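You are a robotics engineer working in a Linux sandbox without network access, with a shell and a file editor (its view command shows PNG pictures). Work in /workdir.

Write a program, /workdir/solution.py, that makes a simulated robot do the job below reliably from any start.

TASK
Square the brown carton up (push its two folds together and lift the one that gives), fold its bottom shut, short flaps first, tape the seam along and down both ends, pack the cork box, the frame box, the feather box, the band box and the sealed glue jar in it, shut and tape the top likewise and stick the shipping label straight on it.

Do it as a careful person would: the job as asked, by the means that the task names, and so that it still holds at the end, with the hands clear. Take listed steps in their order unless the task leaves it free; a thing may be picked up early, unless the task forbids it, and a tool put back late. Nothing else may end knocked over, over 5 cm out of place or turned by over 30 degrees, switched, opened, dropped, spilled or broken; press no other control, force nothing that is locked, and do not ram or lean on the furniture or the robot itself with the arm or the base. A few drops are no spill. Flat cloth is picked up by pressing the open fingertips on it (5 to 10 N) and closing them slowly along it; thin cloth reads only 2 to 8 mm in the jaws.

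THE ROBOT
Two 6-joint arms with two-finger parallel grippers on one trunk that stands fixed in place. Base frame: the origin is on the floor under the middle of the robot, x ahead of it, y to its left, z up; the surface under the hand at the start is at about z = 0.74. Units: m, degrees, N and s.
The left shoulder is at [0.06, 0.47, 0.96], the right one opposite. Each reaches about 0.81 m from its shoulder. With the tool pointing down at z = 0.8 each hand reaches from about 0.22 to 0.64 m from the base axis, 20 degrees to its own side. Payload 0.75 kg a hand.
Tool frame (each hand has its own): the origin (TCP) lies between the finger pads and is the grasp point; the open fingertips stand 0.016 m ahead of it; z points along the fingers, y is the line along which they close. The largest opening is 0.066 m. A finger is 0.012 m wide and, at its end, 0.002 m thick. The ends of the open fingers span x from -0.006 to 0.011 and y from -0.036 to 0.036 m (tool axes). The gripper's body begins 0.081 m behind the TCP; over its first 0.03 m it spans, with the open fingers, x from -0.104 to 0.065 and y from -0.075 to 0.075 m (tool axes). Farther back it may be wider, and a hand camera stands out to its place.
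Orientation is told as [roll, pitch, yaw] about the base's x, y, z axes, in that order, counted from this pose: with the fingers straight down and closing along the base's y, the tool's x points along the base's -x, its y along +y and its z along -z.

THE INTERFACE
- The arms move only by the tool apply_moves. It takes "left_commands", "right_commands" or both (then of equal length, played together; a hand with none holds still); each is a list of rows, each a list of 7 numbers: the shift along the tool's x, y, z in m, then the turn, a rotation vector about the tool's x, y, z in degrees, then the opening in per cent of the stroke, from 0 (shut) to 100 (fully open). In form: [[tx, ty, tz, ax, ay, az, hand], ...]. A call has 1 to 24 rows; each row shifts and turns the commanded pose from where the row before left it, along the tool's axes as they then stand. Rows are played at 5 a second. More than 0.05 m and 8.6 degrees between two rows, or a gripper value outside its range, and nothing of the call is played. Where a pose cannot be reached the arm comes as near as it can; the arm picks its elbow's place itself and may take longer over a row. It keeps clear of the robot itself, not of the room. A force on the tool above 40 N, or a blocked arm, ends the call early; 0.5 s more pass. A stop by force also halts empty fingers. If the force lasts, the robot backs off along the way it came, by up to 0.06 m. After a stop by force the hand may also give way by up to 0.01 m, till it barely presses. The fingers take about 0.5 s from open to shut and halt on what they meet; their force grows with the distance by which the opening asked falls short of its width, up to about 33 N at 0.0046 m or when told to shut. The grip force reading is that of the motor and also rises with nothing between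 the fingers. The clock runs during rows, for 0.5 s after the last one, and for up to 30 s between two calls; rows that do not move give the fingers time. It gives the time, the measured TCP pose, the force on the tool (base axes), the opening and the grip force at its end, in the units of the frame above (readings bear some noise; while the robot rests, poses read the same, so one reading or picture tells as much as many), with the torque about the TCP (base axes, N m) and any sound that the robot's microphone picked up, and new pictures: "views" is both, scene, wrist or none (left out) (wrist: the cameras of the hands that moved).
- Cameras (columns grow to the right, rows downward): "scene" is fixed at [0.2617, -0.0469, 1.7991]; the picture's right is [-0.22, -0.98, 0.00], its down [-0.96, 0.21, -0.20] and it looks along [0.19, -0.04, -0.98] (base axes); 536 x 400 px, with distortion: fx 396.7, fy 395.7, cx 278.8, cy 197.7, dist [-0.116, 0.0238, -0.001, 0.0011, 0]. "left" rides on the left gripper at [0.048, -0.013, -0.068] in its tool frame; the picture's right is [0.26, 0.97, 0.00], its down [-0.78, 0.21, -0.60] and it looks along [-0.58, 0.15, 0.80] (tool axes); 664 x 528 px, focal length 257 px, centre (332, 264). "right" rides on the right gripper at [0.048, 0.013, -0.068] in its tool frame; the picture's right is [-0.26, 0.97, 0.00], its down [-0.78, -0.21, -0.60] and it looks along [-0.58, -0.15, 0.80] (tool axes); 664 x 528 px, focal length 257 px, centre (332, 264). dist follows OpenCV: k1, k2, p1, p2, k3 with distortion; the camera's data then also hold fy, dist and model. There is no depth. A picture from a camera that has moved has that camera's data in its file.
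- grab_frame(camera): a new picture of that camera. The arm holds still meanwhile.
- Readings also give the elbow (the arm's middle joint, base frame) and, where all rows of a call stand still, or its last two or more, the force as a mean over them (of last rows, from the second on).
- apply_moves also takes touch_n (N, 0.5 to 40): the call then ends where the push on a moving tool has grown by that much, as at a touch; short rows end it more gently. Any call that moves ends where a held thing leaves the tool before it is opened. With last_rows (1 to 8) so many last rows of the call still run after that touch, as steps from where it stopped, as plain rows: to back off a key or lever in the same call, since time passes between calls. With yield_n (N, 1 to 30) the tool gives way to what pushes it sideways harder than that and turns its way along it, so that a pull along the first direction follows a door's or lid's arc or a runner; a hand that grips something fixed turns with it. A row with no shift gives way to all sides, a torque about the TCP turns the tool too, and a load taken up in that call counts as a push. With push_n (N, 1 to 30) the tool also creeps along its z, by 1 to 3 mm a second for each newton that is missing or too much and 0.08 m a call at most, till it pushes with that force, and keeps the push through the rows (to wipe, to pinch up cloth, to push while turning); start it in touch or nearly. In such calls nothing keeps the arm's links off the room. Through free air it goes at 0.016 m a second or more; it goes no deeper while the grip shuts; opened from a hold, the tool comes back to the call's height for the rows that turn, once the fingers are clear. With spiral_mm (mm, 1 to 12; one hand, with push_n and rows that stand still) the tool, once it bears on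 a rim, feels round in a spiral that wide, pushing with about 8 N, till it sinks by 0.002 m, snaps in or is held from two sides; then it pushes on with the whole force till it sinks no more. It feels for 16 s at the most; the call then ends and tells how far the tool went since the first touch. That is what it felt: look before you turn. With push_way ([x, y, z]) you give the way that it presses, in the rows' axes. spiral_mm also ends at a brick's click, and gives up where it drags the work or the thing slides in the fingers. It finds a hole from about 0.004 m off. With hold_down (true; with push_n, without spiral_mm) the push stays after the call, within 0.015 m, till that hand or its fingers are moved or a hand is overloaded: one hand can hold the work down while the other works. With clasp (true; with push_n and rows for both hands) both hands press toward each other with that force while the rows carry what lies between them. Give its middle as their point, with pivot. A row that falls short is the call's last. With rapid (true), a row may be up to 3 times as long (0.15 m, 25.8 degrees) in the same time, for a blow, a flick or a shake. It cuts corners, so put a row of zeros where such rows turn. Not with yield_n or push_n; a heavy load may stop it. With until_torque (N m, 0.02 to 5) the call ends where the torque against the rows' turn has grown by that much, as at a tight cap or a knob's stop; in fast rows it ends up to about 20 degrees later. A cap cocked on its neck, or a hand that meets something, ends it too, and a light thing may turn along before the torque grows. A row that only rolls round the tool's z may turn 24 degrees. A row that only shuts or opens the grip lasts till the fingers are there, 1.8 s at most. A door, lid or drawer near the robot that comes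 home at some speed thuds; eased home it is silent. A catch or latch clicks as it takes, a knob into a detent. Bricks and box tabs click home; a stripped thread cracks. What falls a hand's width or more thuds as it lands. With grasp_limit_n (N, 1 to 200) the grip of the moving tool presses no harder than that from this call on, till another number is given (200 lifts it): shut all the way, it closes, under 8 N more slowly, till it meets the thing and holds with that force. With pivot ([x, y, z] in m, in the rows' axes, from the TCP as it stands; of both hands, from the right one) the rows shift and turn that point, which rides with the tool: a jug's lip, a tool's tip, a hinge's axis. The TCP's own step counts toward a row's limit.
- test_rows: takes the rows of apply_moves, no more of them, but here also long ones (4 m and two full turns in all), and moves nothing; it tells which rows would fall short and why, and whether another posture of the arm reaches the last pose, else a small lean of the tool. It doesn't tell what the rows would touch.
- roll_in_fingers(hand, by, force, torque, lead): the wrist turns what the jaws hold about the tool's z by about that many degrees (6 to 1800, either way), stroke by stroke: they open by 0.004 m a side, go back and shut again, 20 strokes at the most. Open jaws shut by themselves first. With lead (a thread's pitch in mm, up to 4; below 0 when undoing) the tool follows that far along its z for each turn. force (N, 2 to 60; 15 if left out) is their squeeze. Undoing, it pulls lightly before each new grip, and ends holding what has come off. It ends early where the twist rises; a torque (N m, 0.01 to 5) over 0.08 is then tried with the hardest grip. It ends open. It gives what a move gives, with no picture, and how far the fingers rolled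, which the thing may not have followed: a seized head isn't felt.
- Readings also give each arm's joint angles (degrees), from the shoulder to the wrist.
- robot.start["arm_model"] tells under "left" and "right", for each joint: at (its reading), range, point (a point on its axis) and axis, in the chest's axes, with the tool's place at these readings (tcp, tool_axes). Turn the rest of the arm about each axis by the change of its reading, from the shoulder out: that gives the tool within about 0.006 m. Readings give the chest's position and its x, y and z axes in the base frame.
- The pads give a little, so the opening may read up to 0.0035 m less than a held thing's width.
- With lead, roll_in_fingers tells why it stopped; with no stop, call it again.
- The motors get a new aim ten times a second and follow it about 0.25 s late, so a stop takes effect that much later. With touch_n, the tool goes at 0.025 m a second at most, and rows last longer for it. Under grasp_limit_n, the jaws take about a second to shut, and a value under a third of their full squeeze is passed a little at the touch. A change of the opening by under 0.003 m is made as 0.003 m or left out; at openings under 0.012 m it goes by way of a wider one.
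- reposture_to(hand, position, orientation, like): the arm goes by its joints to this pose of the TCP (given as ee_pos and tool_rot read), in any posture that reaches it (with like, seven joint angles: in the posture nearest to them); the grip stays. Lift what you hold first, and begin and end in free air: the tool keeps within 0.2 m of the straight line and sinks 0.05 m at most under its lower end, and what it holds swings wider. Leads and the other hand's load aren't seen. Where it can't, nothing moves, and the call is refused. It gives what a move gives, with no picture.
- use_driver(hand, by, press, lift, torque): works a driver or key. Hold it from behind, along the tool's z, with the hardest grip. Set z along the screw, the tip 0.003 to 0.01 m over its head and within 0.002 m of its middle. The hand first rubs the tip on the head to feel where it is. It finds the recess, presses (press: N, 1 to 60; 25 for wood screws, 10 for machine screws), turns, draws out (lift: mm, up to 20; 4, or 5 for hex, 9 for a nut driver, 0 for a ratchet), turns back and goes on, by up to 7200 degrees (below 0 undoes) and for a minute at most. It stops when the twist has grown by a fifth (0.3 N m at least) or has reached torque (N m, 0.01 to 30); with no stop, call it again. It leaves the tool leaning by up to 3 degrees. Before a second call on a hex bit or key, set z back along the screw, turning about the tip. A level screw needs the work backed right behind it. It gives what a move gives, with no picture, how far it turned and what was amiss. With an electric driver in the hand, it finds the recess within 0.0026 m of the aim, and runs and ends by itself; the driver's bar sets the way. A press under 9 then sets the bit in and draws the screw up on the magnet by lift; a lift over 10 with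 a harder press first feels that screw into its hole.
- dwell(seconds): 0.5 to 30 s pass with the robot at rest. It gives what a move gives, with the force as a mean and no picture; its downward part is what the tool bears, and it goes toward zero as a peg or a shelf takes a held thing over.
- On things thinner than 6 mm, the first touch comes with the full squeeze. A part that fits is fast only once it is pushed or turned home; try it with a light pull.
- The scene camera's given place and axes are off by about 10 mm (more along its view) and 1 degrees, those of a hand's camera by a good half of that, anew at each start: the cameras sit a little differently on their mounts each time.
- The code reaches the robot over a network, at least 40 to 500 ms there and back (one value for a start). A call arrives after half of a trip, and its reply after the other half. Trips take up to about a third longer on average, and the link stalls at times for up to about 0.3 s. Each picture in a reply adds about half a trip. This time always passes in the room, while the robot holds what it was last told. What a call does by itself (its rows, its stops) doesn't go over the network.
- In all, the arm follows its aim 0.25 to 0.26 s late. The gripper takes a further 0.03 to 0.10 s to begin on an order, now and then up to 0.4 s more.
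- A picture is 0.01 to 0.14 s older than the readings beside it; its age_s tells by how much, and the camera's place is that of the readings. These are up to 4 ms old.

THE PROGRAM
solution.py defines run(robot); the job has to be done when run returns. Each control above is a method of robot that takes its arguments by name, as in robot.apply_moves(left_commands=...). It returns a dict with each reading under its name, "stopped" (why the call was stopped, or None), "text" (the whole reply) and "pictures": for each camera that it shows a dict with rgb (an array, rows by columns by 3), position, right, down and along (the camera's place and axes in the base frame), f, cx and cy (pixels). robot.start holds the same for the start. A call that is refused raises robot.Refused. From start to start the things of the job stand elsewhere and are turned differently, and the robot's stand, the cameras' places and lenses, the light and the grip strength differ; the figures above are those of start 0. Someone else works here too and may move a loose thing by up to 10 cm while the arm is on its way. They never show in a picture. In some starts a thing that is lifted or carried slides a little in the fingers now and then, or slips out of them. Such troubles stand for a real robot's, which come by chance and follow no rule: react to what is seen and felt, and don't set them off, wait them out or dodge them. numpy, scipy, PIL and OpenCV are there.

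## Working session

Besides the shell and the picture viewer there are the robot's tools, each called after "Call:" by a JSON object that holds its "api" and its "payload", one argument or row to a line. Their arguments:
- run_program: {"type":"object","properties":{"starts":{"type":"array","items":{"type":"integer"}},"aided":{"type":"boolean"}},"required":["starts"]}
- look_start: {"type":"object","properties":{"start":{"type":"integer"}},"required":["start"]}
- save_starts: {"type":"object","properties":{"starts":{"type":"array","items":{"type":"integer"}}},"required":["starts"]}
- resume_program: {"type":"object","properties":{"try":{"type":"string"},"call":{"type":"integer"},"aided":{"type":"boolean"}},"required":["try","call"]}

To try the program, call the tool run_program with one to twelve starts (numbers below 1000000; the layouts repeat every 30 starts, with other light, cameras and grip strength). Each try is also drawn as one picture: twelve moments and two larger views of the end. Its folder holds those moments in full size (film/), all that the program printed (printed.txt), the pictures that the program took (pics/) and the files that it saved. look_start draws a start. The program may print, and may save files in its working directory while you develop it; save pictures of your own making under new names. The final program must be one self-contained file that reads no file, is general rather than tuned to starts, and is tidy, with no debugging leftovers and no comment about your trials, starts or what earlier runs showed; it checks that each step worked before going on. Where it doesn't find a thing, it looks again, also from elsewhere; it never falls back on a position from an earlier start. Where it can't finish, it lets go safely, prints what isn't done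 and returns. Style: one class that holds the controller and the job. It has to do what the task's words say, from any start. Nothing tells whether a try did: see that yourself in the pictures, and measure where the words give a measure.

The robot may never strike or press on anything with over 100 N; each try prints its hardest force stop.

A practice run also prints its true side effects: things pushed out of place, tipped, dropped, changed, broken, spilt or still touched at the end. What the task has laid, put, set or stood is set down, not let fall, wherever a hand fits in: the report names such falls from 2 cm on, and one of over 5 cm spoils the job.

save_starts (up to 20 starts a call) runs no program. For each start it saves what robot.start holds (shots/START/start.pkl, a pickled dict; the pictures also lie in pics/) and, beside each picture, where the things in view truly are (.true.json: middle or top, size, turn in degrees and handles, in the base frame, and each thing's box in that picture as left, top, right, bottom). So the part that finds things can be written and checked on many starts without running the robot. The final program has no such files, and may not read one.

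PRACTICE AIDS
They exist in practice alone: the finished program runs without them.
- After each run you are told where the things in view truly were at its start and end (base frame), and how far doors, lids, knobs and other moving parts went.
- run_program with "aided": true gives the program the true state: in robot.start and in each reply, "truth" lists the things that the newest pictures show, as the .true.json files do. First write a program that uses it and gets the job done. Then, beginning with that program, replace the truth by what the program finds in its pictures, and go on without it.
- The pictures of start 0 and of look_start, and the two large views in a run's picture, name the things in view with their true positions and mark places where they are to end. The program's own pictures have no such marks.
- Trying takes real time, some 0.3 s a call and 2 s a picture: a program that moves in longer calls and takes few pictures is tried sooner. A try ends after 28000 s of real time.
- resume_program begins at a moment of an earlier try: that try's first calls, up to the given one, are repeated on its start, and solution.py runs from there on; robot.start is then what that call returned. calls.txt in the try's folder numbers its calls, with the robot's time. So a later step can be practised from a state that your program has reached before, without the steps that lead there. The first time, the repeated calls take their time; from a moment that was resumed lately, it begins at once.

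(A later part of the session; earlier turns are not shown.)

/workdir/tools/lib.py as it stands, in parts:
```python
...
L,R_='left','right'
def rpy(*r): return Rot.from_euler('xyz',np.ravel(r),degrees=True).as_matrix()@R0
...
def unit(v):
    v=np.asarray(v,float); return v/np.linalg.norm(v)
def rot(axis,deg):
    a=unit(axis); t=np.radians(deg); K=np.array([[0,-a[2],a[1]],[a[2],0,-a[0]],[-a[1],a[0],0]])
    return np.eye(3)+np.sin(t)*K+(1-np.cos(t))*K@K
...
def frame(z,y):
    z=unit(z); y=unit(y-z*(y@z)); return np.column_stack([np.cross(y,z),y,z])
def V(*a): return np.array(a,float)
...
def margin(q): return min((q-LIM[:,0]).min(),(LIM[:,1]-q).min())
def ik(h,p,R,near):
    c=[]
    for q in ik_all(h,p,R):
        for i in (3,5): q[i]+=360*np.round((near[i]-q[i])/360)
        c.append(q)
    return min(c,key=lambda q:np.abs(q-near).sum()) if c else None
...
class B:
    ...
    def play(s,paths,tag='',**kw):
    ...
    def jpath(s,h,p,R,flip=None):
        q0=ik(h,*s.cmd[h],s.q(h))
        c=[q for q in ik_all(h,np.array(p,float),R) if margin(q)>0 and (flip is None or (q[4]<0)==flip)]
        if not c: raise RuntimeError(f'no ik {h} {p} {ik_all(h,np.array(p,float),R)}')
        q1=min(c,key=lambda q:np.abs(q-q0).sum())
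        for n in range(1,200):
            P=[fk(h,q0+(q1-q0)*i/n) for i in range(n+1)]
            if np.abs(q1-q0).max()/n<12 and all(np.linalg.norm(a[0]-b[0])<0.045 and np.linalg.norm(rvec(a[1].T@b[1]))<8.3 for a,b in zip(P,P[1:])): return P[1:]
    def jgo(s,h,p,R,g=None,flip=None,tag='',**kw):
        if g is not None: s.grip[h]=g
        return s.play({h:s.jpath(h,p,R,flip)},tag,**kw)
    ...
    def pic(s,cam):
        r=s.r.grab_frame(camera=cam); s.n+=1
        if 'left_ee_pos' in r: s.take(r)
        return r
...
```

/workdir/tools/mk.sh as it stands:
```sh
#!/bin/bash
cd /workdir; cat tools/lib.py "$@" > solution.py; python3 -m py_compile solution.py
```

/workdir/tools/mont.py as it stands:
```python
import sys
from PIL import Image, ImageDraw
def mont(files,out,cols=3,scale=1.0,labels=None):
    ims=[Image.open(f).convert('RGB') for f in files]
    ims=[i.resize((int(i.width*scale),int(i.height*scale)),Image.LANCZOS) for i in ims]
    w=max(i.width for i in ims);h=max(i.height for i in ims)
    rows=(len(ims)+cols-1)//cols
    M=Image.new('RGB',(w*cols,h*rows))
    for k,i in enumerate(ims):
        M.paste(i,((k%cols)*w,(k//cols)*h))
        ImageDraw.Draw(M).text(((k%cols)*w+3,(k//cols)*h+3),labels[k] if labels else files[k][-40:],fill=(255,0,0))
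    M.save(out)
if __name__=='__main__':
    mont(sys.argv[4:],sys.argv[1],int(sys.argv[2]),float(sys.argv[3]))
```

Call:
{"api": "run_program", "payload": {
  "starts": [0],
  "aided": true
}}

```text
start 0: the program ran to its end; ended at 41 s after 38 calls; force stops 0; side effects: order gun is still touched; picture: runs/005_start0/film.png
truly, at the start (base frame, m): brown carton middle [0.39, -0.174, 0.742], turned -68.0 degrees; cork box middle [0.325, 0.031, 0.753], turned 174.0 degrees; brown carton inside top [0.348, -0.191, 0.818], turned -68.0 degrees; frame box middle [0.448, 0.032, 0.76], turned 171.0 degrees; feather box middle [0.336, 0.216, 0.755], turned 150.0 degrees; band box middle [0.481, 0.24, 0.754], turned 179.0 degrees; sealed glue jar middle [0.467, 0.149, 0.759], turned -27.0 degrees; shipping label middle [0.568, 0.125, 0.815], turned -110.0 degrees; brown carton left bottom flap middle [0.3, -0.178, 0.748], turned to 0.0 degrees (shut 90.0, open 0.0); brown carton left wall middle [0.378, -0.146, 0.748], turned to 2.0 degrees (shut 90.0, open 0.0); brown carton front bottom flap middle [0.307, -0.208, 0.742], turned to 0.0 degrees (shut 90.0, open 0.0); brown carton left top flap middle [0.457, -0.115, 0.748], turned to 0.0 degrees (shut 90.0, open 0.0); brown carton front top flap middle [0.472, -0.141, 0.742], turned to 0.0 degrees (shut 90.0, open 0.0); brown carton back bottom flap middle [0.363, -0.347, 0.751], turned to 0.0 degrees (shut 90.0, open 0.0); brown carton back wall middle [0.446, -0.313, 0.751], turned to 178.0 degrees (shut 90.0, open 0.0); label feeder middle [0.593, 0.116, 0.777], turned -110.0 degrees
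truly, at the end (base frame, m): brown carton middle [0.39, -0.174, 0.742], turned -68.0 degrees; cork box middle [0.325, 0.031, 0.753], turned 174.0 degrees; brown carton inside top [0.348, -0.191, 0.818], turned -68.0 degrees; frame box middle [0.448, 0.032, 0.76], turned 171.0 degrees; feather box middle [0.336, 0.216, 0.755], turned 150.0 degrees; band box middle [0.481, 0.24, 0.754], turned 179.0 degrees; sealed glue jar middle [0.467, 0.149, 0.759], turned -27.0 degrees; shipping label middle [0.568, 0.125, 0.815], turned -110.0 degrees; brown carton back wall middle [0.446, -0.313, 0.751], turned to 178.0 degrees (shut 90.0, open 0.0); brown carton left wall middle [0.378, -0.146, 0.748], turned to 2.0 degrees (shut 90.0, open 0.0); brown carton back top flap middle [0.528, -0.28, 0.751], turned to 0.0 degrees (shut 90.0, open 0.0); brown carton back bottom flap middle [0.363, -0.347, 0.751], turned to 0.0 degrees (shut 90.0, open 0.0); brown carton left bottom flap middle [0.3, -0.178, 0.748], turned to 0.0 degrees (shut 90.0, open 0.0); brown carton left top flap middle [0.457, -0.115, 0.748], turned to 0.0 degrees (shut 90.0, open 0.0); brown carton front bottom flap middle [0.307, -0.208, 0.742], turned to 0.0 degrees (shut 90.0, open 0.0); red tape gun middle [0.475, -0.522, 0.769], turned 10.0 degrees
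truly, parts that move: brown carton left bottom flap turns from 90 (shut) to 0 (open) degrees: 0 at the start, 0 to 0 on the way, 0 at the end; brown carton left wall turns from 90 (shut) to 0 (open) degrees: 2 at the start, 2 to 2 on the way, 2 at the end; brown carton front bottom flap turns from 90 (shut) to 0 (open) degrees: 0 at the start, 0 to 0 on the way, 0 at the end; brown carton left top flap turns from 90 (shut) to 0 (open) degrees: 0 at the start, 0 to 0 on the way, 0 at the end; brown carton front top flap turns from 90 (shut) to 0 (open) degrees: 0 at the start, 0 to 0 on the way, 0 at the end; brown carton back bottom flap turns from 90 (shut) to 0 (open) degrees: 0 at the start, 0 to 0 on the way, 0 at the end; brown carton back wall turns from 90 (shut) to 0 (open) degrees: 178 at the start, 178 to 178 on the way, 178 at the end; brown carton back top flap turns from 90 (shut) to 0 (open) degrees: 0 at the start, 0 to 0 on the way, 0 at the end
bw': 178.0, 'btf': 0.0, 'rw': 2.0, 'rtf': -0.0, 'rbf': -0.0} [('inside', [0.348, -0.191, 0.818], -68.0, None)]
#29  r t35.7 p [0.4844, -0.4032, 0.7852] e [-3.1, -2.5, -7.6] [0.1, 1.1, 0.6] F [8.4, -0.3, -4.0] M [0.05, 0.14, 0.12] g 0.0331 q [-5, 42, 89, 34, 71, 46]
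   J {'lbf': 0.0, 'lw': 2.0, 'ltf': 0.0, 'bw': 178.0, 'btf': 0.0, 'rw': 2.0, 'rtf': -0.0, 'rbf': -0.0} [('inside', [0.348, -0.191, 0.818], -68.0, None)]
#30  r t36.5 p [0.48, -0.3958, 0.7841] e [-4.5, -2.5, -8.7] [0.0, 1.0, 0.7] F [8.1, -1.2, -4.1] M [0.05, 0.16, 0.15] g 0.0331 q [-4, 42, 90, 34, 70, 46]
   J {'lbf': 0.0, 'lw': 2.0, 'ltf': 0.0, 'bw': 178.0, 'btf': 0.0, 'rw': 2.0, 'rtf': -0.0, 'rbf': -0.0} [('inside', [0.348, -0.191, 0.818], -68.0, None)]
#31  r t37.4 p [0.4777, -0.3887, 0.7841] e [-3.8, -2.8, -8.7] [0.0, 1.0, 0.7] F [8.4, -0.8, -3.6] M [0.03, 0.1, 0.15] g 0.0331 q [-4, 41, 91, 35, 70, 46]
   J {'lbf': 0.0, 'lw': 2.0, 'ltf': 0.0, 'bw': 178.0, 'btf': 0.0, 'rw': 2.0, 'rtf': -0.0, 'rbf': -0.0} [('inside', [0.348, -0.191, 0.818], -68.0, None)]
#32  r t38.2 p [0.4756, -0.3814, 0.7838] e [-2.9, -2.9, -9.0] [-0.0, 0.9, 0.6] F [8.3, -0.7, -2.6] M [-0.04, 0.16, 0.14] g 0.0331 q [-3, 41, 92, 35, 69, 47]
   J {'lbf': 0.0, 'lw': 2.0, 'ltf': 0.0, 'bbf': 0.0, 'bw': 178.0, 'btf': 0.0, 'rw': 2.0, 'rtf': -0.0, 'rbf': -0.0} [('inside', [0.348, -0.191, 0.818], -68.0, None)]
#33  r t39.0 p [0.4724, -0.3736, 0.7844] e [-3.1, -2.6, -8.4] [-0.0, 0.9, 0.6] F [8.0, -0.5, -3.1] M [-0.01, 0.14, 0.11] g 0.0331 q [-2, 40, 93, 36, 68, 47]
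   J {'lbf': 0.0, 'lw': 2.0, 'ltf': 0.0, 'bbf': 0.0, 'bw': 178.0, 'btf': 0.0, 'rw': 2.0, 'rtf': -0.0, 'rbf': -0.0} [('inside', [0.348, -0.191, 0.818], -68.0, None)]
#34  r t39.9 p [0.4688, -0.3658, 0.784] e [-3.7, -2.2, -8.8] [-0.2, 1.0, 0.7] F [8.6, -1.6, -3.0] M [0.01, 0.14, 0.18] g 0.0331 q [-1, 40, 94, 36, 67, 47]
   J {'lbf': 0.0, 'lw': 2.0, 'ltf': 0.0, 'bbf': 0.0, 'bw': 178.0, 'btf': 0.0, 'rw': 2.0, 'rtf': -0.0, 'rbf': -0.0} [('inside', [0.348, -0.191, 0.818], -68.0, None)]
#35  l t40.7 p [0.3452, -0.0633, 0.7758] e [-9.6, 25.8, 65.9] [-1.4, -0.6, -0.1] F [-0.5, 1.4, 0.4] M [0.01, -0.04, -0.03] g 0.0331 q [62, 71, 24, 0, 84, -6]
#35  r t40.7 p [0.4688, -0.3658, 0.784] e [-3.7, -2.2, -8.8] [-0.2, 1.0, 0.7] F [8.0, -0.7, -3.1] M [0.05, 0.16, 0.17] g 0.0331 q [-1, 40, 94, 36, 67, 47]
   J {'lbf': 0.0, 'lw': 2.0, 'fbf': 0.0, 'ltf': 0.0, 'bbf': 0.0, 'bw': 178.0, 'btf': 0.0} [('brown carton', [0.39, -0.174, 0.742], -68.0, 0), ('inside', [0.348, -0.191, 0.818], -68.0, None)]
```

```bash
cd /workdir; cut -c1-330 runs/005_start0/printed.txt | grep -v '^left_\|^right_\|^chest' | head -48
```

```text
#1  r t3.6 p [0.3026, -0.6468, 0.9928] e [2.6, 3.2, -7.2] [1.8, 0.8, -0.2] F [4.5, -4.1, 2.0] M [0.17, 0.14, -0.02] g 0.0659 q [-37, -8, 112, 1, 78, -37]
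#2  l t5.9 p [0.3023, 0.3958, 1.0005] e [2.3, -4.2, 0.5] [-0.4, 0.6, -0.1] F [5.4, -1.9, 2.4] M [0.08, 0.17, 0.0] g 0.0659 q [16, -18, 121, 1, 78, 16]
   J {'bbf': 0.0, 'bw': 178.0} [('inside', [0.348, -0.191, 0.818], -68.0, None)]
{'stopped': None, 'text': 'every row is in reach', 'every row is in reach': '', 'pictures': {}}
{'stopped': None, 'text': 'right hand would fall short: row 1 (row 1: the arm is stretched; short by 0.714 m and 0.0 degrees; no clear posture reaches the last pose from here)', 'right hand would fall short': 'row 1 (row 1: the arm is stretched; short by 0.714 m and 0.0 degrees; no clear posture reaches the last pose from here)'
#3  l t9.8 p [0.3474, -0.0581, 0.8479] e [4.2, 0.0, 7.9] [-0.4, -0.5, 0.3] F [-3.6, 6.2, 1.1] M [-0.07, -0.03, -0.01] g 0.0331 q [62, 69, 15, 0, 96, -6]
#4  l t10.8 p [0.3469, -0.0577, 0.7816] e [3.7, 0.4, 1.6] [0.2, -0.1, 0.1] F [3.8, -7.1, 1.1] M [0.15, 0.11, 0.01] g 0.0331 q [62, 70, 25, 0, 85, -6]
#5  l t12.2 p [0.3451, -0.0562, 0.775] e [1.9, 1.9, 45.0] [0.6, 0.0, -0.0] F [-6.1, 11.5, -0.9] M [-0.15, -0.07, 0.0] g 0.0331 q [62, 70, 26, 0, 84, -6]
STOP stopped in row 4 (left hand): the force on the tool changed by as much as was asked; the commanded pose now lies on the row's line, as far along as the tool got
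time_s: 12.2
left joints allow a turn about the tool's z of: [160.0, -180.0]
stopped in row 4 (left hand): the force on the tool changed by as much as was asked; the commanded pose now lies on the row's line, as far along as the tool got
{'stopped': None, 'text': 'every row is in reach', 'every row is in reach': '', 'pictures': {}}
#6  l t13.2 p [0.3446, -0.0563, 0.775] e [-0.5, -0.1, 0.0] [0.0, 0.0, 0.0] F [-0.4, 1.0, 0.5] M [-0.06, -0.01, -0.01] g 0.0331 q [62, 70, 26, 0, 84, -6]
#7  l t14.1 p [0.3447, -0.0565, 0.7751] e [-0.4, -0.3, 4.1] [0.0, 0.0, 0.0] F [-5.1, 12.0, 1.1] M [0.08, 0.11, 0.0] g 0.0331 q [62, 70, 26, 0, 84, -6]
#8  l t14.9 p [0.3451, -0.0584, 0.7749] e [0.0, -2.2, 7.9] [-0.6, -0.2, -0.1] F [0.5, 0.0, 1.3] M [0.17, 0.09, -0.01] g 0.0331 q [62, 70, 26, 0, 84, -6]
#9  l t15.7 p [0.3453, -0.059, 0.7735] e [0.2, -2.8, 10.5] [-0.7, -0.4, -0.1] F [-0.9, 1.4, 0.7] M [0.15, 0.11, 0.03] g 0.0331 q [62, 70, 26, 0, 84, -6]
#10  l t16.6 p [0.3461, -0.0604, 0.7726] e [1.0, -4.2, 13.6] [-1.2, -0.6, -0.1] F [1.7, -2.8, 2.6] M [0.16, 0.13, -0.06] g 0.0331 q [62, 70, 27, 0, 83, -6]
#11  l t17.6 p [0.3459, -0.0601, 0.7725] e [0.8, -3.9, 9.5] [-1.0, -0.5, -0.1] F [-2.8, 6.5, 2.1] M [-0.2, -0.1, -0.02] g 0.0331 q [62, 70, 27, 0, 83, -6]
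#12  l t18.4 p [0.3451, -0.0587, 0.7728] e [0.0, -2.5, 5.8] [-0.6, -0.2, -0.1] F [-5.0, 8.4, 0.9] M [-0.14, -0.07, -0.02] g 0.0331 q [62, 70, 26, 0, 83, -6]
#13  l t19.3 p [0.3446, -0.0574, 0.7727] e [-0.5, -1.2, 1.7] [-0.4, -0.1, -0.1] F [-0.9, 1.7, 0.3] M [-0.22, -0.03, -0.03] g 0.0331 q [62, 70, 27, 0, 84, -6]
#14  l t20.1 p [0.3438, -0.0558, 0.7725] e [-1.3, 0.4, -2.5] [0.1, 0.2, -0.1] F [-4.3, 8.7, -0.6] M [-0.21, -0.07, 0.0] g 0.0331 q [62, 70, 26, 0, 84, -6]
#15  l t21.0 p [0.3433, -0.0549, 0.7735] e [-1.8, 1.3, -5.5] [0.4, 0.3, -0.1] F [-3.9, 7.9, -1.2] M [-0.18, -0.08, 0.01] g 0.0331 q [62, 70, 26, 0, 85, -6]
#16  l t21.9 p [0.3427, -0.054, 0.7744] e [-2.4, 2.2, -8.6] [0.8, 0.4, -0.1] F [-3.4, 6.5, -1.1] M [-0.15, -0.1, 0.01] g 0.0331 q [62, 70, 26, 0, 85, -6]
#17 settle l t22.8 p [0.3449, -0.0597, 0.7852] e [-4.2, 8.7, 16.1] [-0.4, -0.1, -0.1] F [-6.2, 11.7, 0.0] M [-0.18, -0.05, -0.01] g 0.0331 q [62, 71, 23, 0, 87, -6]
#18 settle l t23.6 p [0.3456, -0.0608, 0.7838] e [-5.7, 15.2, 37.3] [-0.6, -0.2, -0.1] F [-4.9, 9.2, 1.0] M [-0.02, -0.01, -0.01] g 0.0331 q [62, 71, 22, 0, 87, -6]
#19 settle l t24.5 p [0.3453, -0.0613, 0.776] e [-7.6, 21.4, 50.9] [-1.0, -0.4, -0.1] F [3.6, -6.5, 0.8] M [0.21, 0.01, -0.02] g 0.0331 q [62, 71, 24, 0, 84, -6]
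#20 settle l t25.3 p [0.3453, -0.0626, 0.7759] e [-9.5, 26.5, 66.0] [-1.2, -0.6, -0.1] F [1.1, -1.5, 1.2] M [0.17, 0.12, -0.02] g 0.0331 q [62, 71, 24, 0, 84, -6]
#21  r t28.2 p [0.4974, -0.4419, 0.8353] e [-1.2, 1.0, -4.7] [0.9, 0.7, 0.0] F [-8.1, 2.1, 0.9] M [-0.18, -0.13, -0.03] g 0.0331 q [-9, 39, 83, 30, 80, 48]
#22  r t29.2 p [0.5013, -0.4387, 0.7919] e [2.7, 4.2, 11.9] [1.5, 0.4, -0.6] F [-1.9, -2.6, 20.2] M [-0.14, 0.59, 0.09] g 0.0339 q [-9, 44, 83, 32, 75, 45]
#23  r t30.4 p [0.5025, -0.4378, 0.7918] e [3.9, 5.1, 61.8] [1.6, 0.4, -1.2] F [2.2, -0.2, 2.7] M [0.0, 0.06, -0.07] g 0.0331 q [-9, 44, 83, 32, 75, 45]
STOP stopped in row 3 (right hand): the force on the tool changed by as much as was asked; the commanded pose now lies on the row's line, as far along as the tool got
#24  r t31.3 p [0.5025, -0.4378, 0.7918] e [0.0, 0.0, -1.0] [0.0, 0.0, 0.0] F [3.1, -0.6, 2.2] M [-0.05, -0.01, -0.11] g 0.0331 q [-9, 44, 83, 32, 75, 45]
#25  r t32.3 p [0.4982, -0.4324, 0.7886] e [-1.3, -2.0, -4.2] [0.0, 0.5, 0.4] F [7.2, -0.6, -1.5] M [0.05, 0.17, 0.11] g 0.0331 q [-8, 44, 84, 32, 75, 45]
   J {'lbf': 0.0, 'lw': 2.0, 'fbf': 0.0, 'ltf': 0.0, 'bw': 178.0, 'rw': 2.0, 'rtf': -0.0, 'rbf': -0.0} [('inside', [0.348, -0.191, 0.818], -68.0, None)]
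#26  r t33.2 p [0.4942, -0.4255, 0.7853] e [-2.3, -2.5, -7.5] [-0.0, 0.9, 0.6] F [7.7, -0.5, -3.4] M [-0.01, 0.11, 0.13] g 0.0331 q [-8, 44, 85, 32, 74, 45]
   J {'lbf': 0.0, 'lw': 2.0, 'fbf': 0.0, 'ltf': 0.0, 'bw': 178.0, 'rw': 2.0, 'rtf': -0.0, 'rbf': -0.0} [('inside', [0.348, -0.191, 0.818], -68.0, None)]
#27  r t34.0 p [0.4903, -0.4179, 0.784] e [-3.2, -2.4, -8.8] [0.1, 1.1, 0.7] F [7.9, -1.0, -3.4] M [0.02, 0.14, 0.16] g 0.0331 q [-7, 43, 86, 33, 73, 46]
   J {'lbf': 0.0, 'lw': 2.0, 'ltf': 0.0, 'bw': 178.0, 'btf': 0.0, 'rw': 2.0, 'rtf': -0.0, 'rbf': -0.0} [('inside', [0.348, -0.191, 0.818], -68.0, None)]
#28  r t34.8 p [0.4873, -0.4104, 0.7844] e [-3.2, -2.3, -8.4] [0.1, 1.1, 0.7] F [8.3, -2.8, -3.2] M [0.05, 0.19, 0.14] g 0.0331 q [-6, 43, 88, 33, 72, 46]
   J {'lbf': 0.0, 'lw': 2.0, 'ltf': 0.0, 'bw': 178.0, 'btf': 0.0, 'rw': 2.0, 'rtf': -0.0, 'rbf': -0.0} [('inside', [0.348, -0.191, 0.818], -68.0, None)]
#29  r t35.7 p [0.4844, -0.4032, 0.7852] e [-3.1, -2.5, -7.6] [0.1, 1.1, 0.6] F [8.4, -0.3, -4.0] M [0.05, 0.14, 0.12] g 0.0331 q [-5, 42, 89, 34, 71, 46]
   J {'lbf': 0.0, 'lw': 2.0, 'ltf': 0.0, 'bw': 178.0, 'btf': 0.0, 'rw': 2.0, 'rtf': -0.0, 'rbf': -0.0} [('inside', [0.348, -0.191, 0.818], -68.0, None)]
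#30  r t36.5 p [0.48, -0.3958, 0.7841] e [-4.5, -2.5, -8.7] [0.0, 1.0, 0.7] F [8.1, -1.2, -4.1] M [0.05, 0.16, 0.15] g 0.0331 q [-4, 42, 90, 34, 70, 46]
   J {'lbf': 0.0, 'lw': 2.0, 'ltf': 0.0, 'bw': 178.0, 'btf': 0.0, 'rw': 2.0, 'rtf': -0.0, 'rbf': -0.0} [('inside', [0.348, -0.191, 0.818], -68.0, None)]
#31  r t37.4 p [0.4777, -0.3887, 0.7841] e [-3.8, -2.8, -8.7] [0.0, 1.0, 0.7] F [8.4, -0.8, -3.6] M [0.03, 0.1, 0.15] g 0.0331 q [-4, 41, 91, 35, 70, 46]
   J {'lbf': 0.0, 'lw': 2.0, 'ltf': 0.0, 'bw': 178.0, 'btf': 0.0, 'rw': 2.0, 'rtf': -0.0, 'rbf': -0.0} [('inside', [0.348, -0.191, 0.818], -68.0, None)]
#32  r t38.2 p [0.4756, -0.3814, 0.7838] e [-2.9, -2.9, -9.0] [-0.0, 0.9, 0.6] F [8.3, -0.7, -2.6] M [-0.04, 0.16, 0.14] g 0.0331 q [-3, 41, 92, 35, 69, 47]
```

```bash
cd /workdir && cat > exp/e2.py <<'E'
def run(robot):
    b=B(robot); b.verbose=False
    rng=np.random.default_rng(1)
    data=[]
    park={R_:[0.3,-0.65,1.05],L:[0.3,0.65,1.05]}
    for h in park: b.jgo(h,park[h],rpy(0,0,0))
    r=b.pic('scene'); data.append(('scene',r)); print({k:type(v) for k,v in r.items()}, r['pictures']['scene'].keys(), r['truth'][:2])
    for h in park:
        s=1 if h==L else -1
        k=0
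        while k<26:
            p=V(rng.uniform(.28,.55),s*rng.uniform(-.12,.45),rng.uniform(.92,1.1))
            tg=V(rng.uniform(.45,.7),rng.uniform(-.15,.15),0.76)
            z=unit(tg-p); R=frame(z,Y)@rot(Z,rng.uniform(-110,110))@rot(Y,25)
            try: P=b.jpath(h,p,R)
            except RuntimeError: continue
            q=b.q(h); ok=True
            for t in P:
                q=ik(h,*t,q)
                if q is None or margin(q)<8 or abs(q[4])<15 or t[0][2]<0.9 or t[0][0]>0.58 or (t[0]-0.1*t[1][:,2])[2]<0.95: ok=False;break
            if not ok: continue
            b.play({h:P+P[-1:]*2},views='wrist'); data.append((h,b.last,b.cmd[h])); k+=1
        b.jgo(h,park[h],rpy(0,0,0))
    pickle.dump(data,open('data.pkl','wb'))
E
tools/mk.sh exp/e2.py
```

```text
(no output)
```

Call:
{"api": "run_program", "payload": {
  "starts": [0,7,10],
  "aided": true
}}

```text
start 0: the program ran to its end; ended at 224 s after 64 calls; force stops 0; side effects: none; picture: runs/006_start0/film.png
truly, at the start (base frame, m): brown carton middle [0.39, -0.174, 0.742], turned -68.0 degrees; cork box middle [0.325, 0.031, 0.753], turned 174.0 degrees; brown carton inside top [0.348, -0.191, 0.818], turned -68.0 degrees; frame box middle [0.448, 0.032, 0.76], turned 171.0 degrees; feather box middle [0.336, 0.216, 0.755], turned 150.0 degrees; band box middle [0.481, 0.24, 0.754], turned 179.0 degrees; sealed glue jar middle [0.467, 0.149, 0.759], turned -27.0 degrees; shipping label middle [0.568, 0.125, 0.815], turned -110.0 degrees; brown carton left bottom flap middle [0.3, -0.178, 0.748], turned to 0.0 degrees (shut 90.0, open 0.0); brown carton left wall middle [0.378, -0.146, 0.748], turned to 2.0 degrees (shut 90.0, open 0.0); brown carton front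 bottom flap middle [0.307, -0.208, 0.742], turned to 0.0 degrees (shut 90.0, open 0.0); brown carton left top flap middle [0.457, -0.115, 0.748], turned to 0.0 degrees (shut 90.0, open 0.0); brown carton front top flap middle [0.472, -0.141, 0.742], turned to 0.0 degrees (shut 90.0, open 0.0); brown carton back bottom flap middle [0.363, -0.347, 0.751], turned to 0.0 degrees (shut 90.0, open 0.0); brown carton back wall middle [0.446, -0.313, 0.751], turned to 178.0 degrees (shut 90.0, open 0.0); label feeder middle [0.593, 0.116, 0.777], turned -110.0 degrees
truly, at the end (base frame, m): brown carton middle [0.39, -0.174, 0.742], turned -68.0 degrees; cork box middle [0.325, 0.031, 0.753], turned 174.0 degrees; brown carton inside top [0.348, -0.191, 0.818], turned -68.0 degrees; frame box middle [0.448, 0.032, 0.76], turned 171.0 degrees; feather box middle [0.336, 0.216, 0.755], turned 150.0 degrees; band box middle [0.481, 0.24, 0.754], turned 179.0 degrees; sealed glue jar middle [0.467, 0.149, 0.759], turned -27.0 degrees; shipping label middle [0.568, 0.125, 0.815], turned -110.0 degrees; glued skirt middle [0.355, -0.758, 0.781], turned 90.0 degrees; glued skirt middle [0.445, -0.758, 0.781], turned 90.0 degrees; glued skirt middle [0.4, -0.842, 0.781], turned 90.0 degrees; red tape gun middle [0.476, -0.519, 0.769], turned 13.0 degrees; glued skirt middle [0.535, -0.758, 0.781], turned 90.0 degrees; glued skirt middle [0.49, -0.842, 0.781], turned 90.0 degrees; blank cork middle [0.335, -0.934, 0.757], turned -90.0 degrees; brown carton right bottom flap middle [0.378, -0.373, 0.744], turned to -0.0 degrees (shut 90.0, open 0.0)
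truly, parts that move: brown carton left bottom flap turns from 90 (shut) to 0 (open) degrees: 0 at the start, 0 to 0 on the way, 0 at the end; brown carton left wall turns from 90 (shut) to 0 (open) degrees: 2 at the start, 2 to 2 on the way, 2 at the end; brown carton front bottom flap turns from 90 (shut) to 0 (open) degrees: 0 at the start, 0 to 0 on the way, 0 at the end; brown carton left top flap turns from 90 (shut) to 0 (open) degrees: 0 at the start, 0 to 0 on the way, 0 at the end; brown carton front top flap turns from 90 (shut) to 0 (open) degrees: 0 at the start, 0 to 0 on the way, 0 at the end; brown carton back bottom flap turns from 90 (shut) to 0 (open) degrees: 0 at the start, 0 to 0 on the way, 0 at the end; brown carton back wall turns from 90 (shut) to 0 (open) degrees: 178 at the start, 178 to 178 on the way, 178 at the end; brown carton right wall turns from 90 (shut) to 0 (open) degrees: 2 at the start, 2 to 2 on the way, 2 at the end
{'stopped': <class 'NoneType'>, 'text': <class 'str'>, 'taken': <class 'str'>, 'truth': <class 'list'>, 'pictures': <class 'dict'>} dict_keys(['position', 'right', 'down', 'along', 'f', 'cx', 'cy', 'fy', 'dist', 'model', 'age_s', 'rgb']) [{'name': 'brown carton', 'centre': [0.39, -0.174, 0.742], 'size': [0.21, 0.101, 0.004], 'yaw': -68.0, 'tilt': 0, 'foot_top_z': [0.74, 0.743]}, {'name': 'cork box', 'centre': [0.325, 0.031, 0.753], 'size': [0.084, 0.055, 0.027], 'yaw': 174.0, 'tilt': 0, 'foot_top_z': [0.74, 0.767]}]

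start 7: the program ran to its end; ended at 225 s after 64 calls; force stops 0; side effects: none; picture: runs/006_start7/film.png
truly, at the start (base frame, m): brown carton middle [0.49, -0.071, 0.742], turned -74.0 degrees; cork box middle [0.389, 0.16, 0.753], turned 11.0 degrees; brown carton inside top [0.447, -0.083, 0.818], turned -74.0 degrees; frame box middle [0.503, 0.174, 0.76], turned -95.0 degrees; feather box middle [0.387, 0.259, 0.755], turned -92.0 degrees; band box middle [0.463, 0.343, 0.754], turned -97.0 degrees; sealed glue jar middle [0.594, 0.348, 0.759], turned 126.0 degrees; shipping label middle [0.657, 0.172, 0.815], turned -98.0 degrees; brown carton left bottom flap middle [0.4, -0.065, 0.748], turned to 0.0 degrees (shut 90.0, open 0.0); brown carton front bottom flap middle [0.404, -0.095, 0.742], turned to 0.0 degrees (shut 90.0, open 0.0); brown carton left wall middle [0.482, -0.042, 0.748], turned to 2.0 degrees (shut 90.0, open 0.0); brown carton back bottom flap middle [0.445, -0.239, 0.751], turned to 0.0 degrees (shut 90.0, open 0.0); brown carton back wall middle [0.53, -0.215, 0.751], turned to 178.0 degrees (shut 90.0, open 0.0); brown carton left top flap middle [0.564, -0.019, 0.748], turned to 0.0 degrees (shut 90.0, open 0.0); brown carton front top flap middle [0.575, -0.047, 0.742], turned to 0.0 degrees (shut 90.0, open 0.0); brown carton back top flap middle [0.616, -0.191, 0.751], turned to 0.0 degrees (shut 90.0, open 0.0)
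truly, at the end (base frame, m): brown carton middle [0.49, -0.071, 0.742], turned -74.0 degrees; cork box middle [0.389, 0.16, 0.753], turned 11.0 degrees; brown carton inside top [0.447, -0.083, 0.818], turned -74.0 degrees; frame box middle [0.503, 0.174, 0.76], turned -95.0 degrees; feather box middle [0.387, 0.259, 0.755], turned -92.0 degrees; band box middle [0.463, 0.343, 0.754], turned -97.0 degrees; sealed glue jar middle [0.594, 0.348, 0.759], turned 126.0 degrees; shipping label middle [0.657, 0.172, 0.815], turned -98.0 degrees; glued skirt middle [0.405, -0.658, 0.781], turned 90.0 degrees; glued skirt middle [0.45, -0.742, 0.781], turned 90.0 degrees; glued skirt middle [0.495, -0.658, 0.781], turned 90.0 degrees; blank cork middle [0.385, -0.834, 0.757], turned -90.0 degrees; glued skirt middle [0.54, -0.742, 0.781], turned 90.0 degrees; blank cork middle [0.385, -0.882, 0.757], turned -90.0 degrees; glued skirt middle [0.585, -0.658, 0.781], turned 90.0 degrees; red tape gun middle [0.499, -0.398, 0.769], turned 16.0 degrees
truly, parts that move: brown carton left bottom flap turns from 90 (shut) to 0 (open) degrees: 0 at the start, 0 to 0 on the way, 0 at the end; brown carton front bottom flap turns from 90 (shut) to 0 (open) degrees: 0 at the start, 0 to 0 on the way, 0 at the end; brown carton left wall turns from 90 (shut) to 0 (open) degrees: 2 at the start, 2 to 2 on the way, 2 at the end; brown carton back bottom flap turns from 90 (shut) to 0 (open) degrees: 0 at the start, 0 to 0 on the way, 0 at the end; brown carton back wall turns from 90 (shut) to 0 (open) degrees: 178 at the start, 178 to 178 on the way, 178 at the end; brown carton left top flap turns from 90 (shut) to 0 (open) degrees: 0 at the start, 0 to 0 on the way, 0 at the end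; brown carton front top flap turns from 90 (shut) to 0 (open) degrees: 0 at the start, 0 to 0 on the way, 0 at the end; brown carton back top flap turns from 90 (shut) to 0 (open) degrees: 0 at the start, 0 to 0 on the way, 0 at the end
{'stopped': <class 'NoneType'>, 'text': <class 'str'>, 'taken': <class 'str'>, 'truth': <class 'list'>, 'pictures': <class 'dict'>} dict_keys(['position', 'right', 'down', 'along', 'f', 'cx', 'cy', 'fy', 'dist', 'model', 'age_s', 'rgb']) [{'name': 'brown carton', 'centre': [0.49, -0.071, 0.742], 'size': [0.21, 0.101, 0.004], 'yaw': -74.0, 'tilt': 0, 'foot_top_z': [0.74, 0.743]}, {'name': 'cork box', 'centre': [0.389, 0.16, 0.753], 'size': [0.084, 0.055, 0.027], 'yaw': 11.0, 'tilt': 0, 'foot_top_z': [0.74, 0.767]}]

start 10: the program ran to its end; ended at 231 s after 64 calls; force stops 0; side effects: none; picture: runs/006_start10/film.png
truly, at the start (base frame, m): brown carton middle [0.416, -0.167, 0.742], turned -86.0 degrees; cork box middle [0.355, 0.126, 0.753], turned -147.0 degrees; brown carton inside top [0.372, -0.171, 0.819], turned -86.0 degrees; frame box middle [0.477, 0.074, 0.76], turned -26.0 degrees; feather box middle [0.342, 0.014, 0.755], turned -4.0 degrees; band box middle [0.461, 0.192, 0.754], turned 15.0 degrees; sealed glue jar middle [0.641, 0.237, 0.759], turned 19.0 degrees; shipping label middle [0.581, 0.022, 0.815], turned -89.0 degrees; brown carton left bottom flap middle [0.329, -0.144, 0.748], turned to 0.0 degrees (shut 90.0, open 0.0); brown carton left wall middle [0.414, -0.137, 0.748], turned to 2.0 degrees (shut 90.0, open 0.0); brown carton front bottom flap middle [0.328, -0.174, 0.742], turned to -0.0 degrees (shut 90.0, open 0.0); brown carton back bottom flap middle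 [0.339, -0.324, 0.751], turned to 0.0 degrees (shut 90.0, open 0.0); brown carton back wall middle [0.428, -0.317, 0.751], turned to 178.0 degrees (shut 90.0, open 0.0); brown carton left top flap middle [0.499, -0.131, 0.748], turned to 0.0 degrees (shut 90.0, open 0.0); brown carton front top flap middle [0.505, -0.16, 0.742], turned to -0.0 degrees (shut 90.0, open 0.0); brown carton back top flap middle [0.516, -0.31, 0.751], turned to 0.0 degrees (shut 90.0, open 0.0)
truly, at the end (base frame, m): brown carton middle [0.416, -0.167, 0.742], turned -86.0 degrees; cork box middle [0.355, 0.126, 0.753], turned -147.0 degrees; brown carton inside top [0.372, -0.171, 0.819], turned -86.0 degrees; frame box middle [0.477, 0.074, 0.76], turned -26.0 degrees; feather box middle [0.342, 0.014, 0.755], turned -4.0 degrees; band box middle [0.461, 0.192, 0.754], turned 15.0 degrees; sealed glue jar middle [0.641, 0.237, 0.759], turned 19.0 degrees; shipping label middle [0.581, 0.022, 0.815], turned -89.0 degrees; glued skirt middle [0.355, -0.758, 0.781], turned 90.0 degrees; glued skirt middle [0.445, -0.758, 0.781], turned 90.0 degrees; glued skirt middle [0.4, -0.842, 0.781], turned 90.0 degrees; glued skirt middle [0.535, -0.758, 0.781], turned 90.0 degrees; glued skirt middle [0.49, -0.842, 0.781], turned 90.0 degrees; red tape gun middle [0.561, -0.599, 0.769], turned 13.0 degrees; blank cork middle [0.335, -0.934, 0.757], turned -90.0 degrees; brown carton right bottom flap middle [0.345, -0.353, 0.744], turned to -0.0 degrees (shut 90.0, open 0.0)
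truly, parts that move: brown carton left bottom flap turns from 90 (shut) to 0 (open) degrees: 0 at the start, 0 to 0 on the way, 0 at the end; brown carton left wall turns from 90 (shut) to 0 (open) degrees: 2 at the start, 2 to 2 on the way, 2 at the end; brown carton front bottom flap turns from 90 (shut) to 0 (open) degrees: -0 at the start, -0 to -0 on the way, -0 at the end; brown carton back bottom flap turns from 90 (shut) to 0 (open) degrees: 0 at the start, 0 to 0 on the way, 0 at the end; brown carton back wall turns from 90 (shut) to 0 (open) degrees: 178 at the start, 178 to 178 on the way, 178 at the end; brown carton left top flap turns from 90 (shut) to 0 (open) degrees: 0 at the start, 0 to 0 on the way, 0 at the end; brown carton front top flap turns from 90 (shut) to 0 (open) degrees: -0 at the start, -0 to -0 on the way, -0 at the end; brown carton back top flap turns from 90 (shut) to 0 (open) degrees: 0 at the start, 0 to 0 on the way, 0 at the end
{'stopped': <class 'NoneType'>, 'text': <class 'str'>, 'taken': <class 'str'>, 'truth': <class 'list'>, 'pictures': <class 'dict'>} dict_keys(['position', 'right', 'down', 'along', 'f', 'cx', 'cy', 'fy', 'dist', 'model', 'age_s', 'rgb']) [{'name': 'brown carton', 'centre': [0.416, -0.167, 0.742], 'size': [0.21, 0.101, 0.004], 'yaw': -86.0, 'tilt': 0, 'foot_top_z': [0.74, 0.744]}, {'name': 'cork box', 'centre': [0.355, 0.126, 0.753], 'size': [0.084, 0.055, 0.027], 'yaw': -147.0, 'tilt': 0, 'foot_top_z': [0.74, 0.767]}]
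```

```bash
cd /workdir; ls -la runs/006_start0/ | head; df -h /workdir | tail -1; python3 tools/mont.py tmp/a.png 4 0.5 $(ls runs/006_start0/pics/*_right.png | sed -n 2,9p) $(ls runs/006_start0/pics/*_left.png | sed -n 2,5p)
```

```text
total 55592
drwxr-xr-x 4 agent agent     4096 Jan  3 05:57 .
drwxr-xr-x 8 agent agent     4096 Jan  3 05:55 ..
-rw-r--r-- 1 agent agent     1431 Jan  1  1970 calls.txt
-rw-r--r-- 1 agent agent 55618604 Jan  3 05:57 data.pkl
drwxr-xr-x 2 agent agent     4096 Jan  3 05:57 film
-rw-r--r-- 1 agent agent  1272405 Jan  1  1970 film.png
drwxr-xr-x 2 agent agent     4096 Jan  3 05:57 pics
-rw-r--r-- 1 agent agent      522 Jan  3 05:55 printed.txt
-rw-r--r-- 1 agent agent     7267 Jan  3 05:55 solution.py
/dev/vda        252G  1.8G   80G   3% /
```

View /workdir/tmp/a.png

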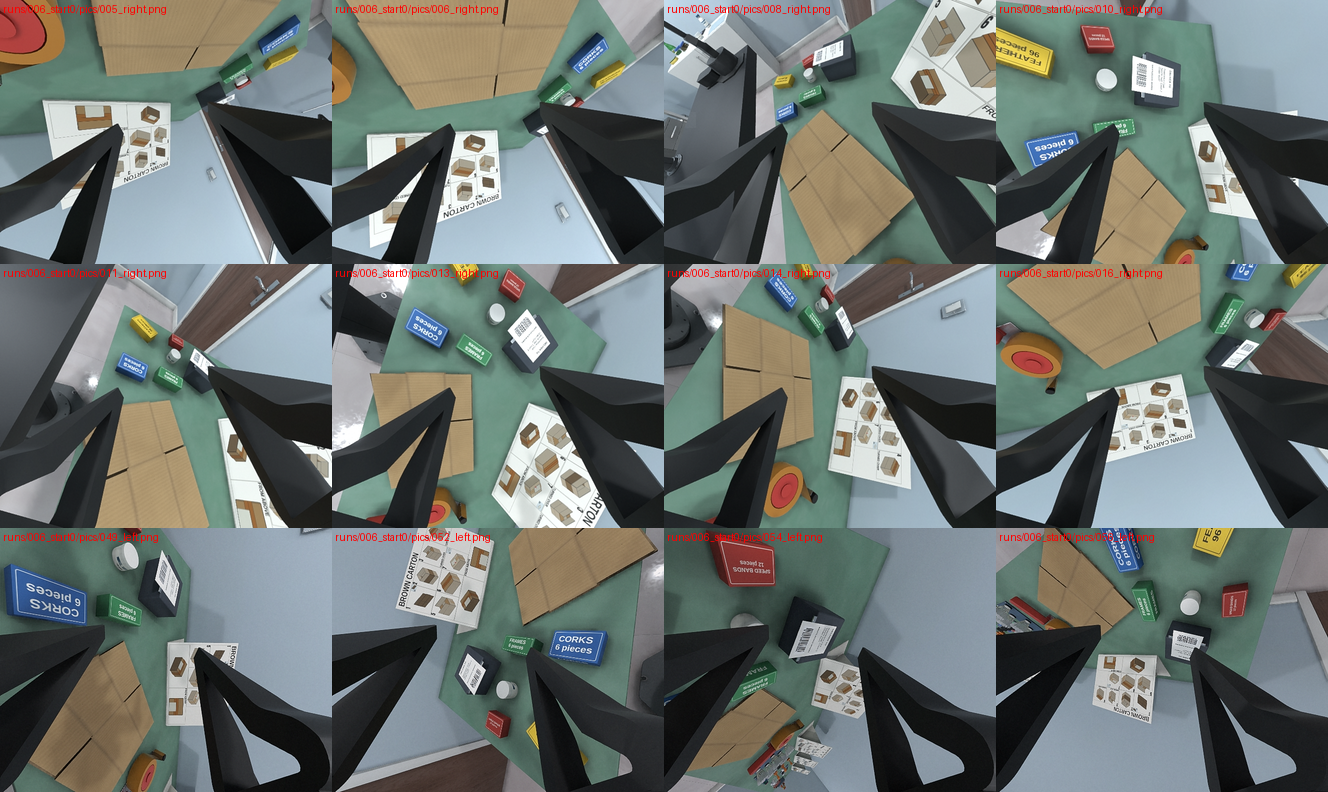

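```bash
cd /workdir && cat > tools/ba.py <<'E'
import sys; sys.path.insert(0,'/workdir/tools')
from lib import *
import cv2, scipy.sparse as sp, scipy.sparse.linalg as spl
def campose(p):
    R=np.column_stack([p['right'],p['down'],p['along']]); U,_,Vt=np.linalg.svd(R); return np.array(p['position'],float),U@Vt
def norm_pts(p,uv):
    K=np.array([[p['f'],0,p['cx']],[0,p.get('fy',p['f']),p['cy']],[0,0,1]])
    return cv2.undistortPoints(np.asarray(uv,float).reshape(-1,1,2),K,np.asarray(p.get('dist',np.zeros(5)),float)).reshape(-1,2)
def feats(p,mask=None):
    g=cv2.cvtColor(p['rgb'],cv2.COLOR_RGB2GRAY)
    k,d=cv2.SIFT_create(1500,contrastThreshold=0.02,enable_precise_upscale=True).detectAndCompute(g,mask)
    d=np.sqrt(d/d.sum(1,keepdims=True))
    return norm_pts(p,np.array([a.pt for a in k])+0.5),d
def tracks(F):
    par={}
    def find(a):
        while par.setdefault(a,a)!=a: a=par[a]
        return a
    for i in range(len(F)):
        for j in range(i):
            S=F[i][1]@F[j][1].T; o=S.argmax(1); top=np.partition(S,-2,1)[:,-2:]
            ok=(np.sqrt(np.maximum(2-2*top[:,1],0))<0.75*np.sqrt(np.maximum(2-2*top[:,0],0)))&(S.argmax(0)[o]==np.arange(len(o)))
            a=np.nonzero(ok)[0]; b=o[ok]
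            if len(a)<15: continue
            E,m=cv2.findEssentialMat(F[i][0][a],F[j][0][b],np.eye(3),cv2.RANSAC,0.999,1.0/257)
            if m is None or m.sum()<15: continue
            for x,y in zip(a[m[:,0]>0],b[m[:,0]>0]): par[find((i,x))]=find((j,y))
    G={}
    for a in list(par): G.setdefault(find(a),[]).append(a)
    return [g for g in G.values() if len(g)>=3 and len({a for a,_ in g})==len(g)]
def skew(v):
    z=np.zeros(len(v)); return np.stack([z,-v[:,2],v[:,1],v[:,2],z,-v[:,0],-v[:,1],v[:,0],z],1).reshape(-1,3,3)
def solve(pics):
    masks={}
    for h in (L,R_):
        A=np.array([cv2.cvtColor(p['rgb'],cv2.COLOR_RGB2GRAY) for k,p in pics if k==h])
        if len(A): masks[h]=cv2.erode((np.percentile(A,70,axis=0)>75).astype(np.uint8),np.ones((15,15)))
    F=[feats(p,masks.get(k)) for k,p in pics]; T=tracks(F)
    C0=np.array([campose(p)[0] for k,p in pics]); Q0=np.array([campose(p)[1] for k,p in pics]); C=C0.copy();Q=Q0.copy()
    ci=np.array([a for g in T for a,_ in g]); pi=np.array([i for i,g in enumerate(T) for _ in g]); uv=np.array([F[a][0][b] for g in T for a,b in g])
    ray=np.c_[uv,np.ones(len(uv))]; ray/=np.linalg.norm(ray,axis=1,keepdims=True)
    def tri():
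        d=np.einsum('nij,nj->ni',Q[ci],ray); M=np.eye(3)-d[:,:,None]*d[:,None]*0.9999
        A=np.zeros((len(T),3,3));bb=np.zeros((len(T),3)); np.add.at(A,pi,M); np.add.at(bb,pi,np.einsum('nij,nj->ni',M,C[ci]+0.5*d))
        return np.linalg.solve(A,bb[...,None])[...,0]
    P=tri(); n=len(C)
    for it,c in enumerate([20]*4+[8]*4+[3]*5+[1.5]*5+[0.7]*8):
        if it in(4,8,13): P=tri()
        v=np.einsum('nji,nj->ni',Q[ci],P[pi]-C[ci]); D=np.linalg.norm(v,axis=1); u=v/D[:,None]
        r=(u-ray)*257; e=np.linalg.norm(r,axis=1); w=1/np.sqrt(1+(e/c)**2)**1.5/0.3
        J=(np.eye(3)-u[:,:,None]*u[:,None])/D[:,None,None]*257*w[:,None,None]
        JP=J@Q[ci].transpose(0,2,1); Jf=np.concatenate([-JP,J@skew(v),JP],2)
        cols=np.c_[ci[:,None]*6+np.arange(6),6*n+pi[:,None]*3+np.arange(3)]
        A=sp.csr_matrix((Jf.ravel(),(np.repeat(np.arange(3*len(ci)),9),np.repeat(cols,3,0).ravel())),shape=(3*len(ci),6*n+3*len(T)))
        pw=np.r_[np.tile([1/.015**2]*3+[1/.08**2]*3,n),np.full(3*len(T),100.)]
        pr=np.r_[np.c_[C-C0,Rot.from_matrix(Q0.transpose(0,2,1)@Q).as_rotvec()].ravel(),np.zeros(3*len(T))]
        x=spl.spsolve((A.T@A+sp.diags(pw)).tocsc(),-(A.T@(r*w[:,None]).ravel())-pw*pr)
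        xc=x[:6*n].reshape(n,6); C+=xc[:,:3]; Q=Q@Rot.from_rotvec(xc[:,3:]).as_matrix(); P+=x[6*n:].reshape(-1,3)
    cnt=np.bincount(ci[e<1],minlength=n)
    print('tracks',len(T),'med',np.median(e),'inl',(e<1).mean(),cnt)
    return C,Q,P,cnt,(ci[e<1],pi[e<1],uv[e<1])
if __name__=='__main__':
    for f in sys.argv[1:]:
        data=pickle.load(open(f+'/data.pkl','rb'))
        pics=[(d[0],d[1]['pictures'][d[0]]) for d in data]
        out=solve(pics)
        meta=[(d[0],{k:v for k,v in d[1].items() if k not in('pictures',)},campose(p[1]),d[2] if len(d)>2 else None) for d,p in zip(data,pics)]
        pickle.dump((out,meta),open(f+'/ba.pkl','wb'))
E
time python3 tools/ba.py runs/006_start0 runs/006_start7 runs/006_start10
```

```text
tracks 1203 med 0.209426206714202 inl 0.8835312634139362 [129  87 144  66 154  79 170 122 138  43  96 110  92 146 192 103  72 163  43  63  94  93 152 236 102 141 153 105 168  86 165  74 120 155  96 149 155 116 111  80  29 124 197 108 133  94  36  71 122 122 128  75 173]
tracks 1140 med 0.21658369942226877 inl 0.8661971830985915 [ 94  72 119  57 177  50 130  97 154  36  60  98  72 161 147  91  81 138  33  77  96  95 129 233 100 143 120  78 156  89 166  62 149 114 116 142 133 175 179  73  47 122 129 100 243  93  21  78 126  74 128 124 127]
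tracks 1665 med 0.24718800955381254 inl 0.8733935742971888 [132 219 253 116 209 132 307 183 255  71 208 220 250 253 224 228 141 213 150 149 193 183 252 354 255 215 277 137 155  93 165  83 174 151 102 161 164 162 175  28  56 101 124 130 145  55  17  68 122 119 153  93 124]
real	2m58.686s
user	3m45.197s
sys	0m4.894s
```

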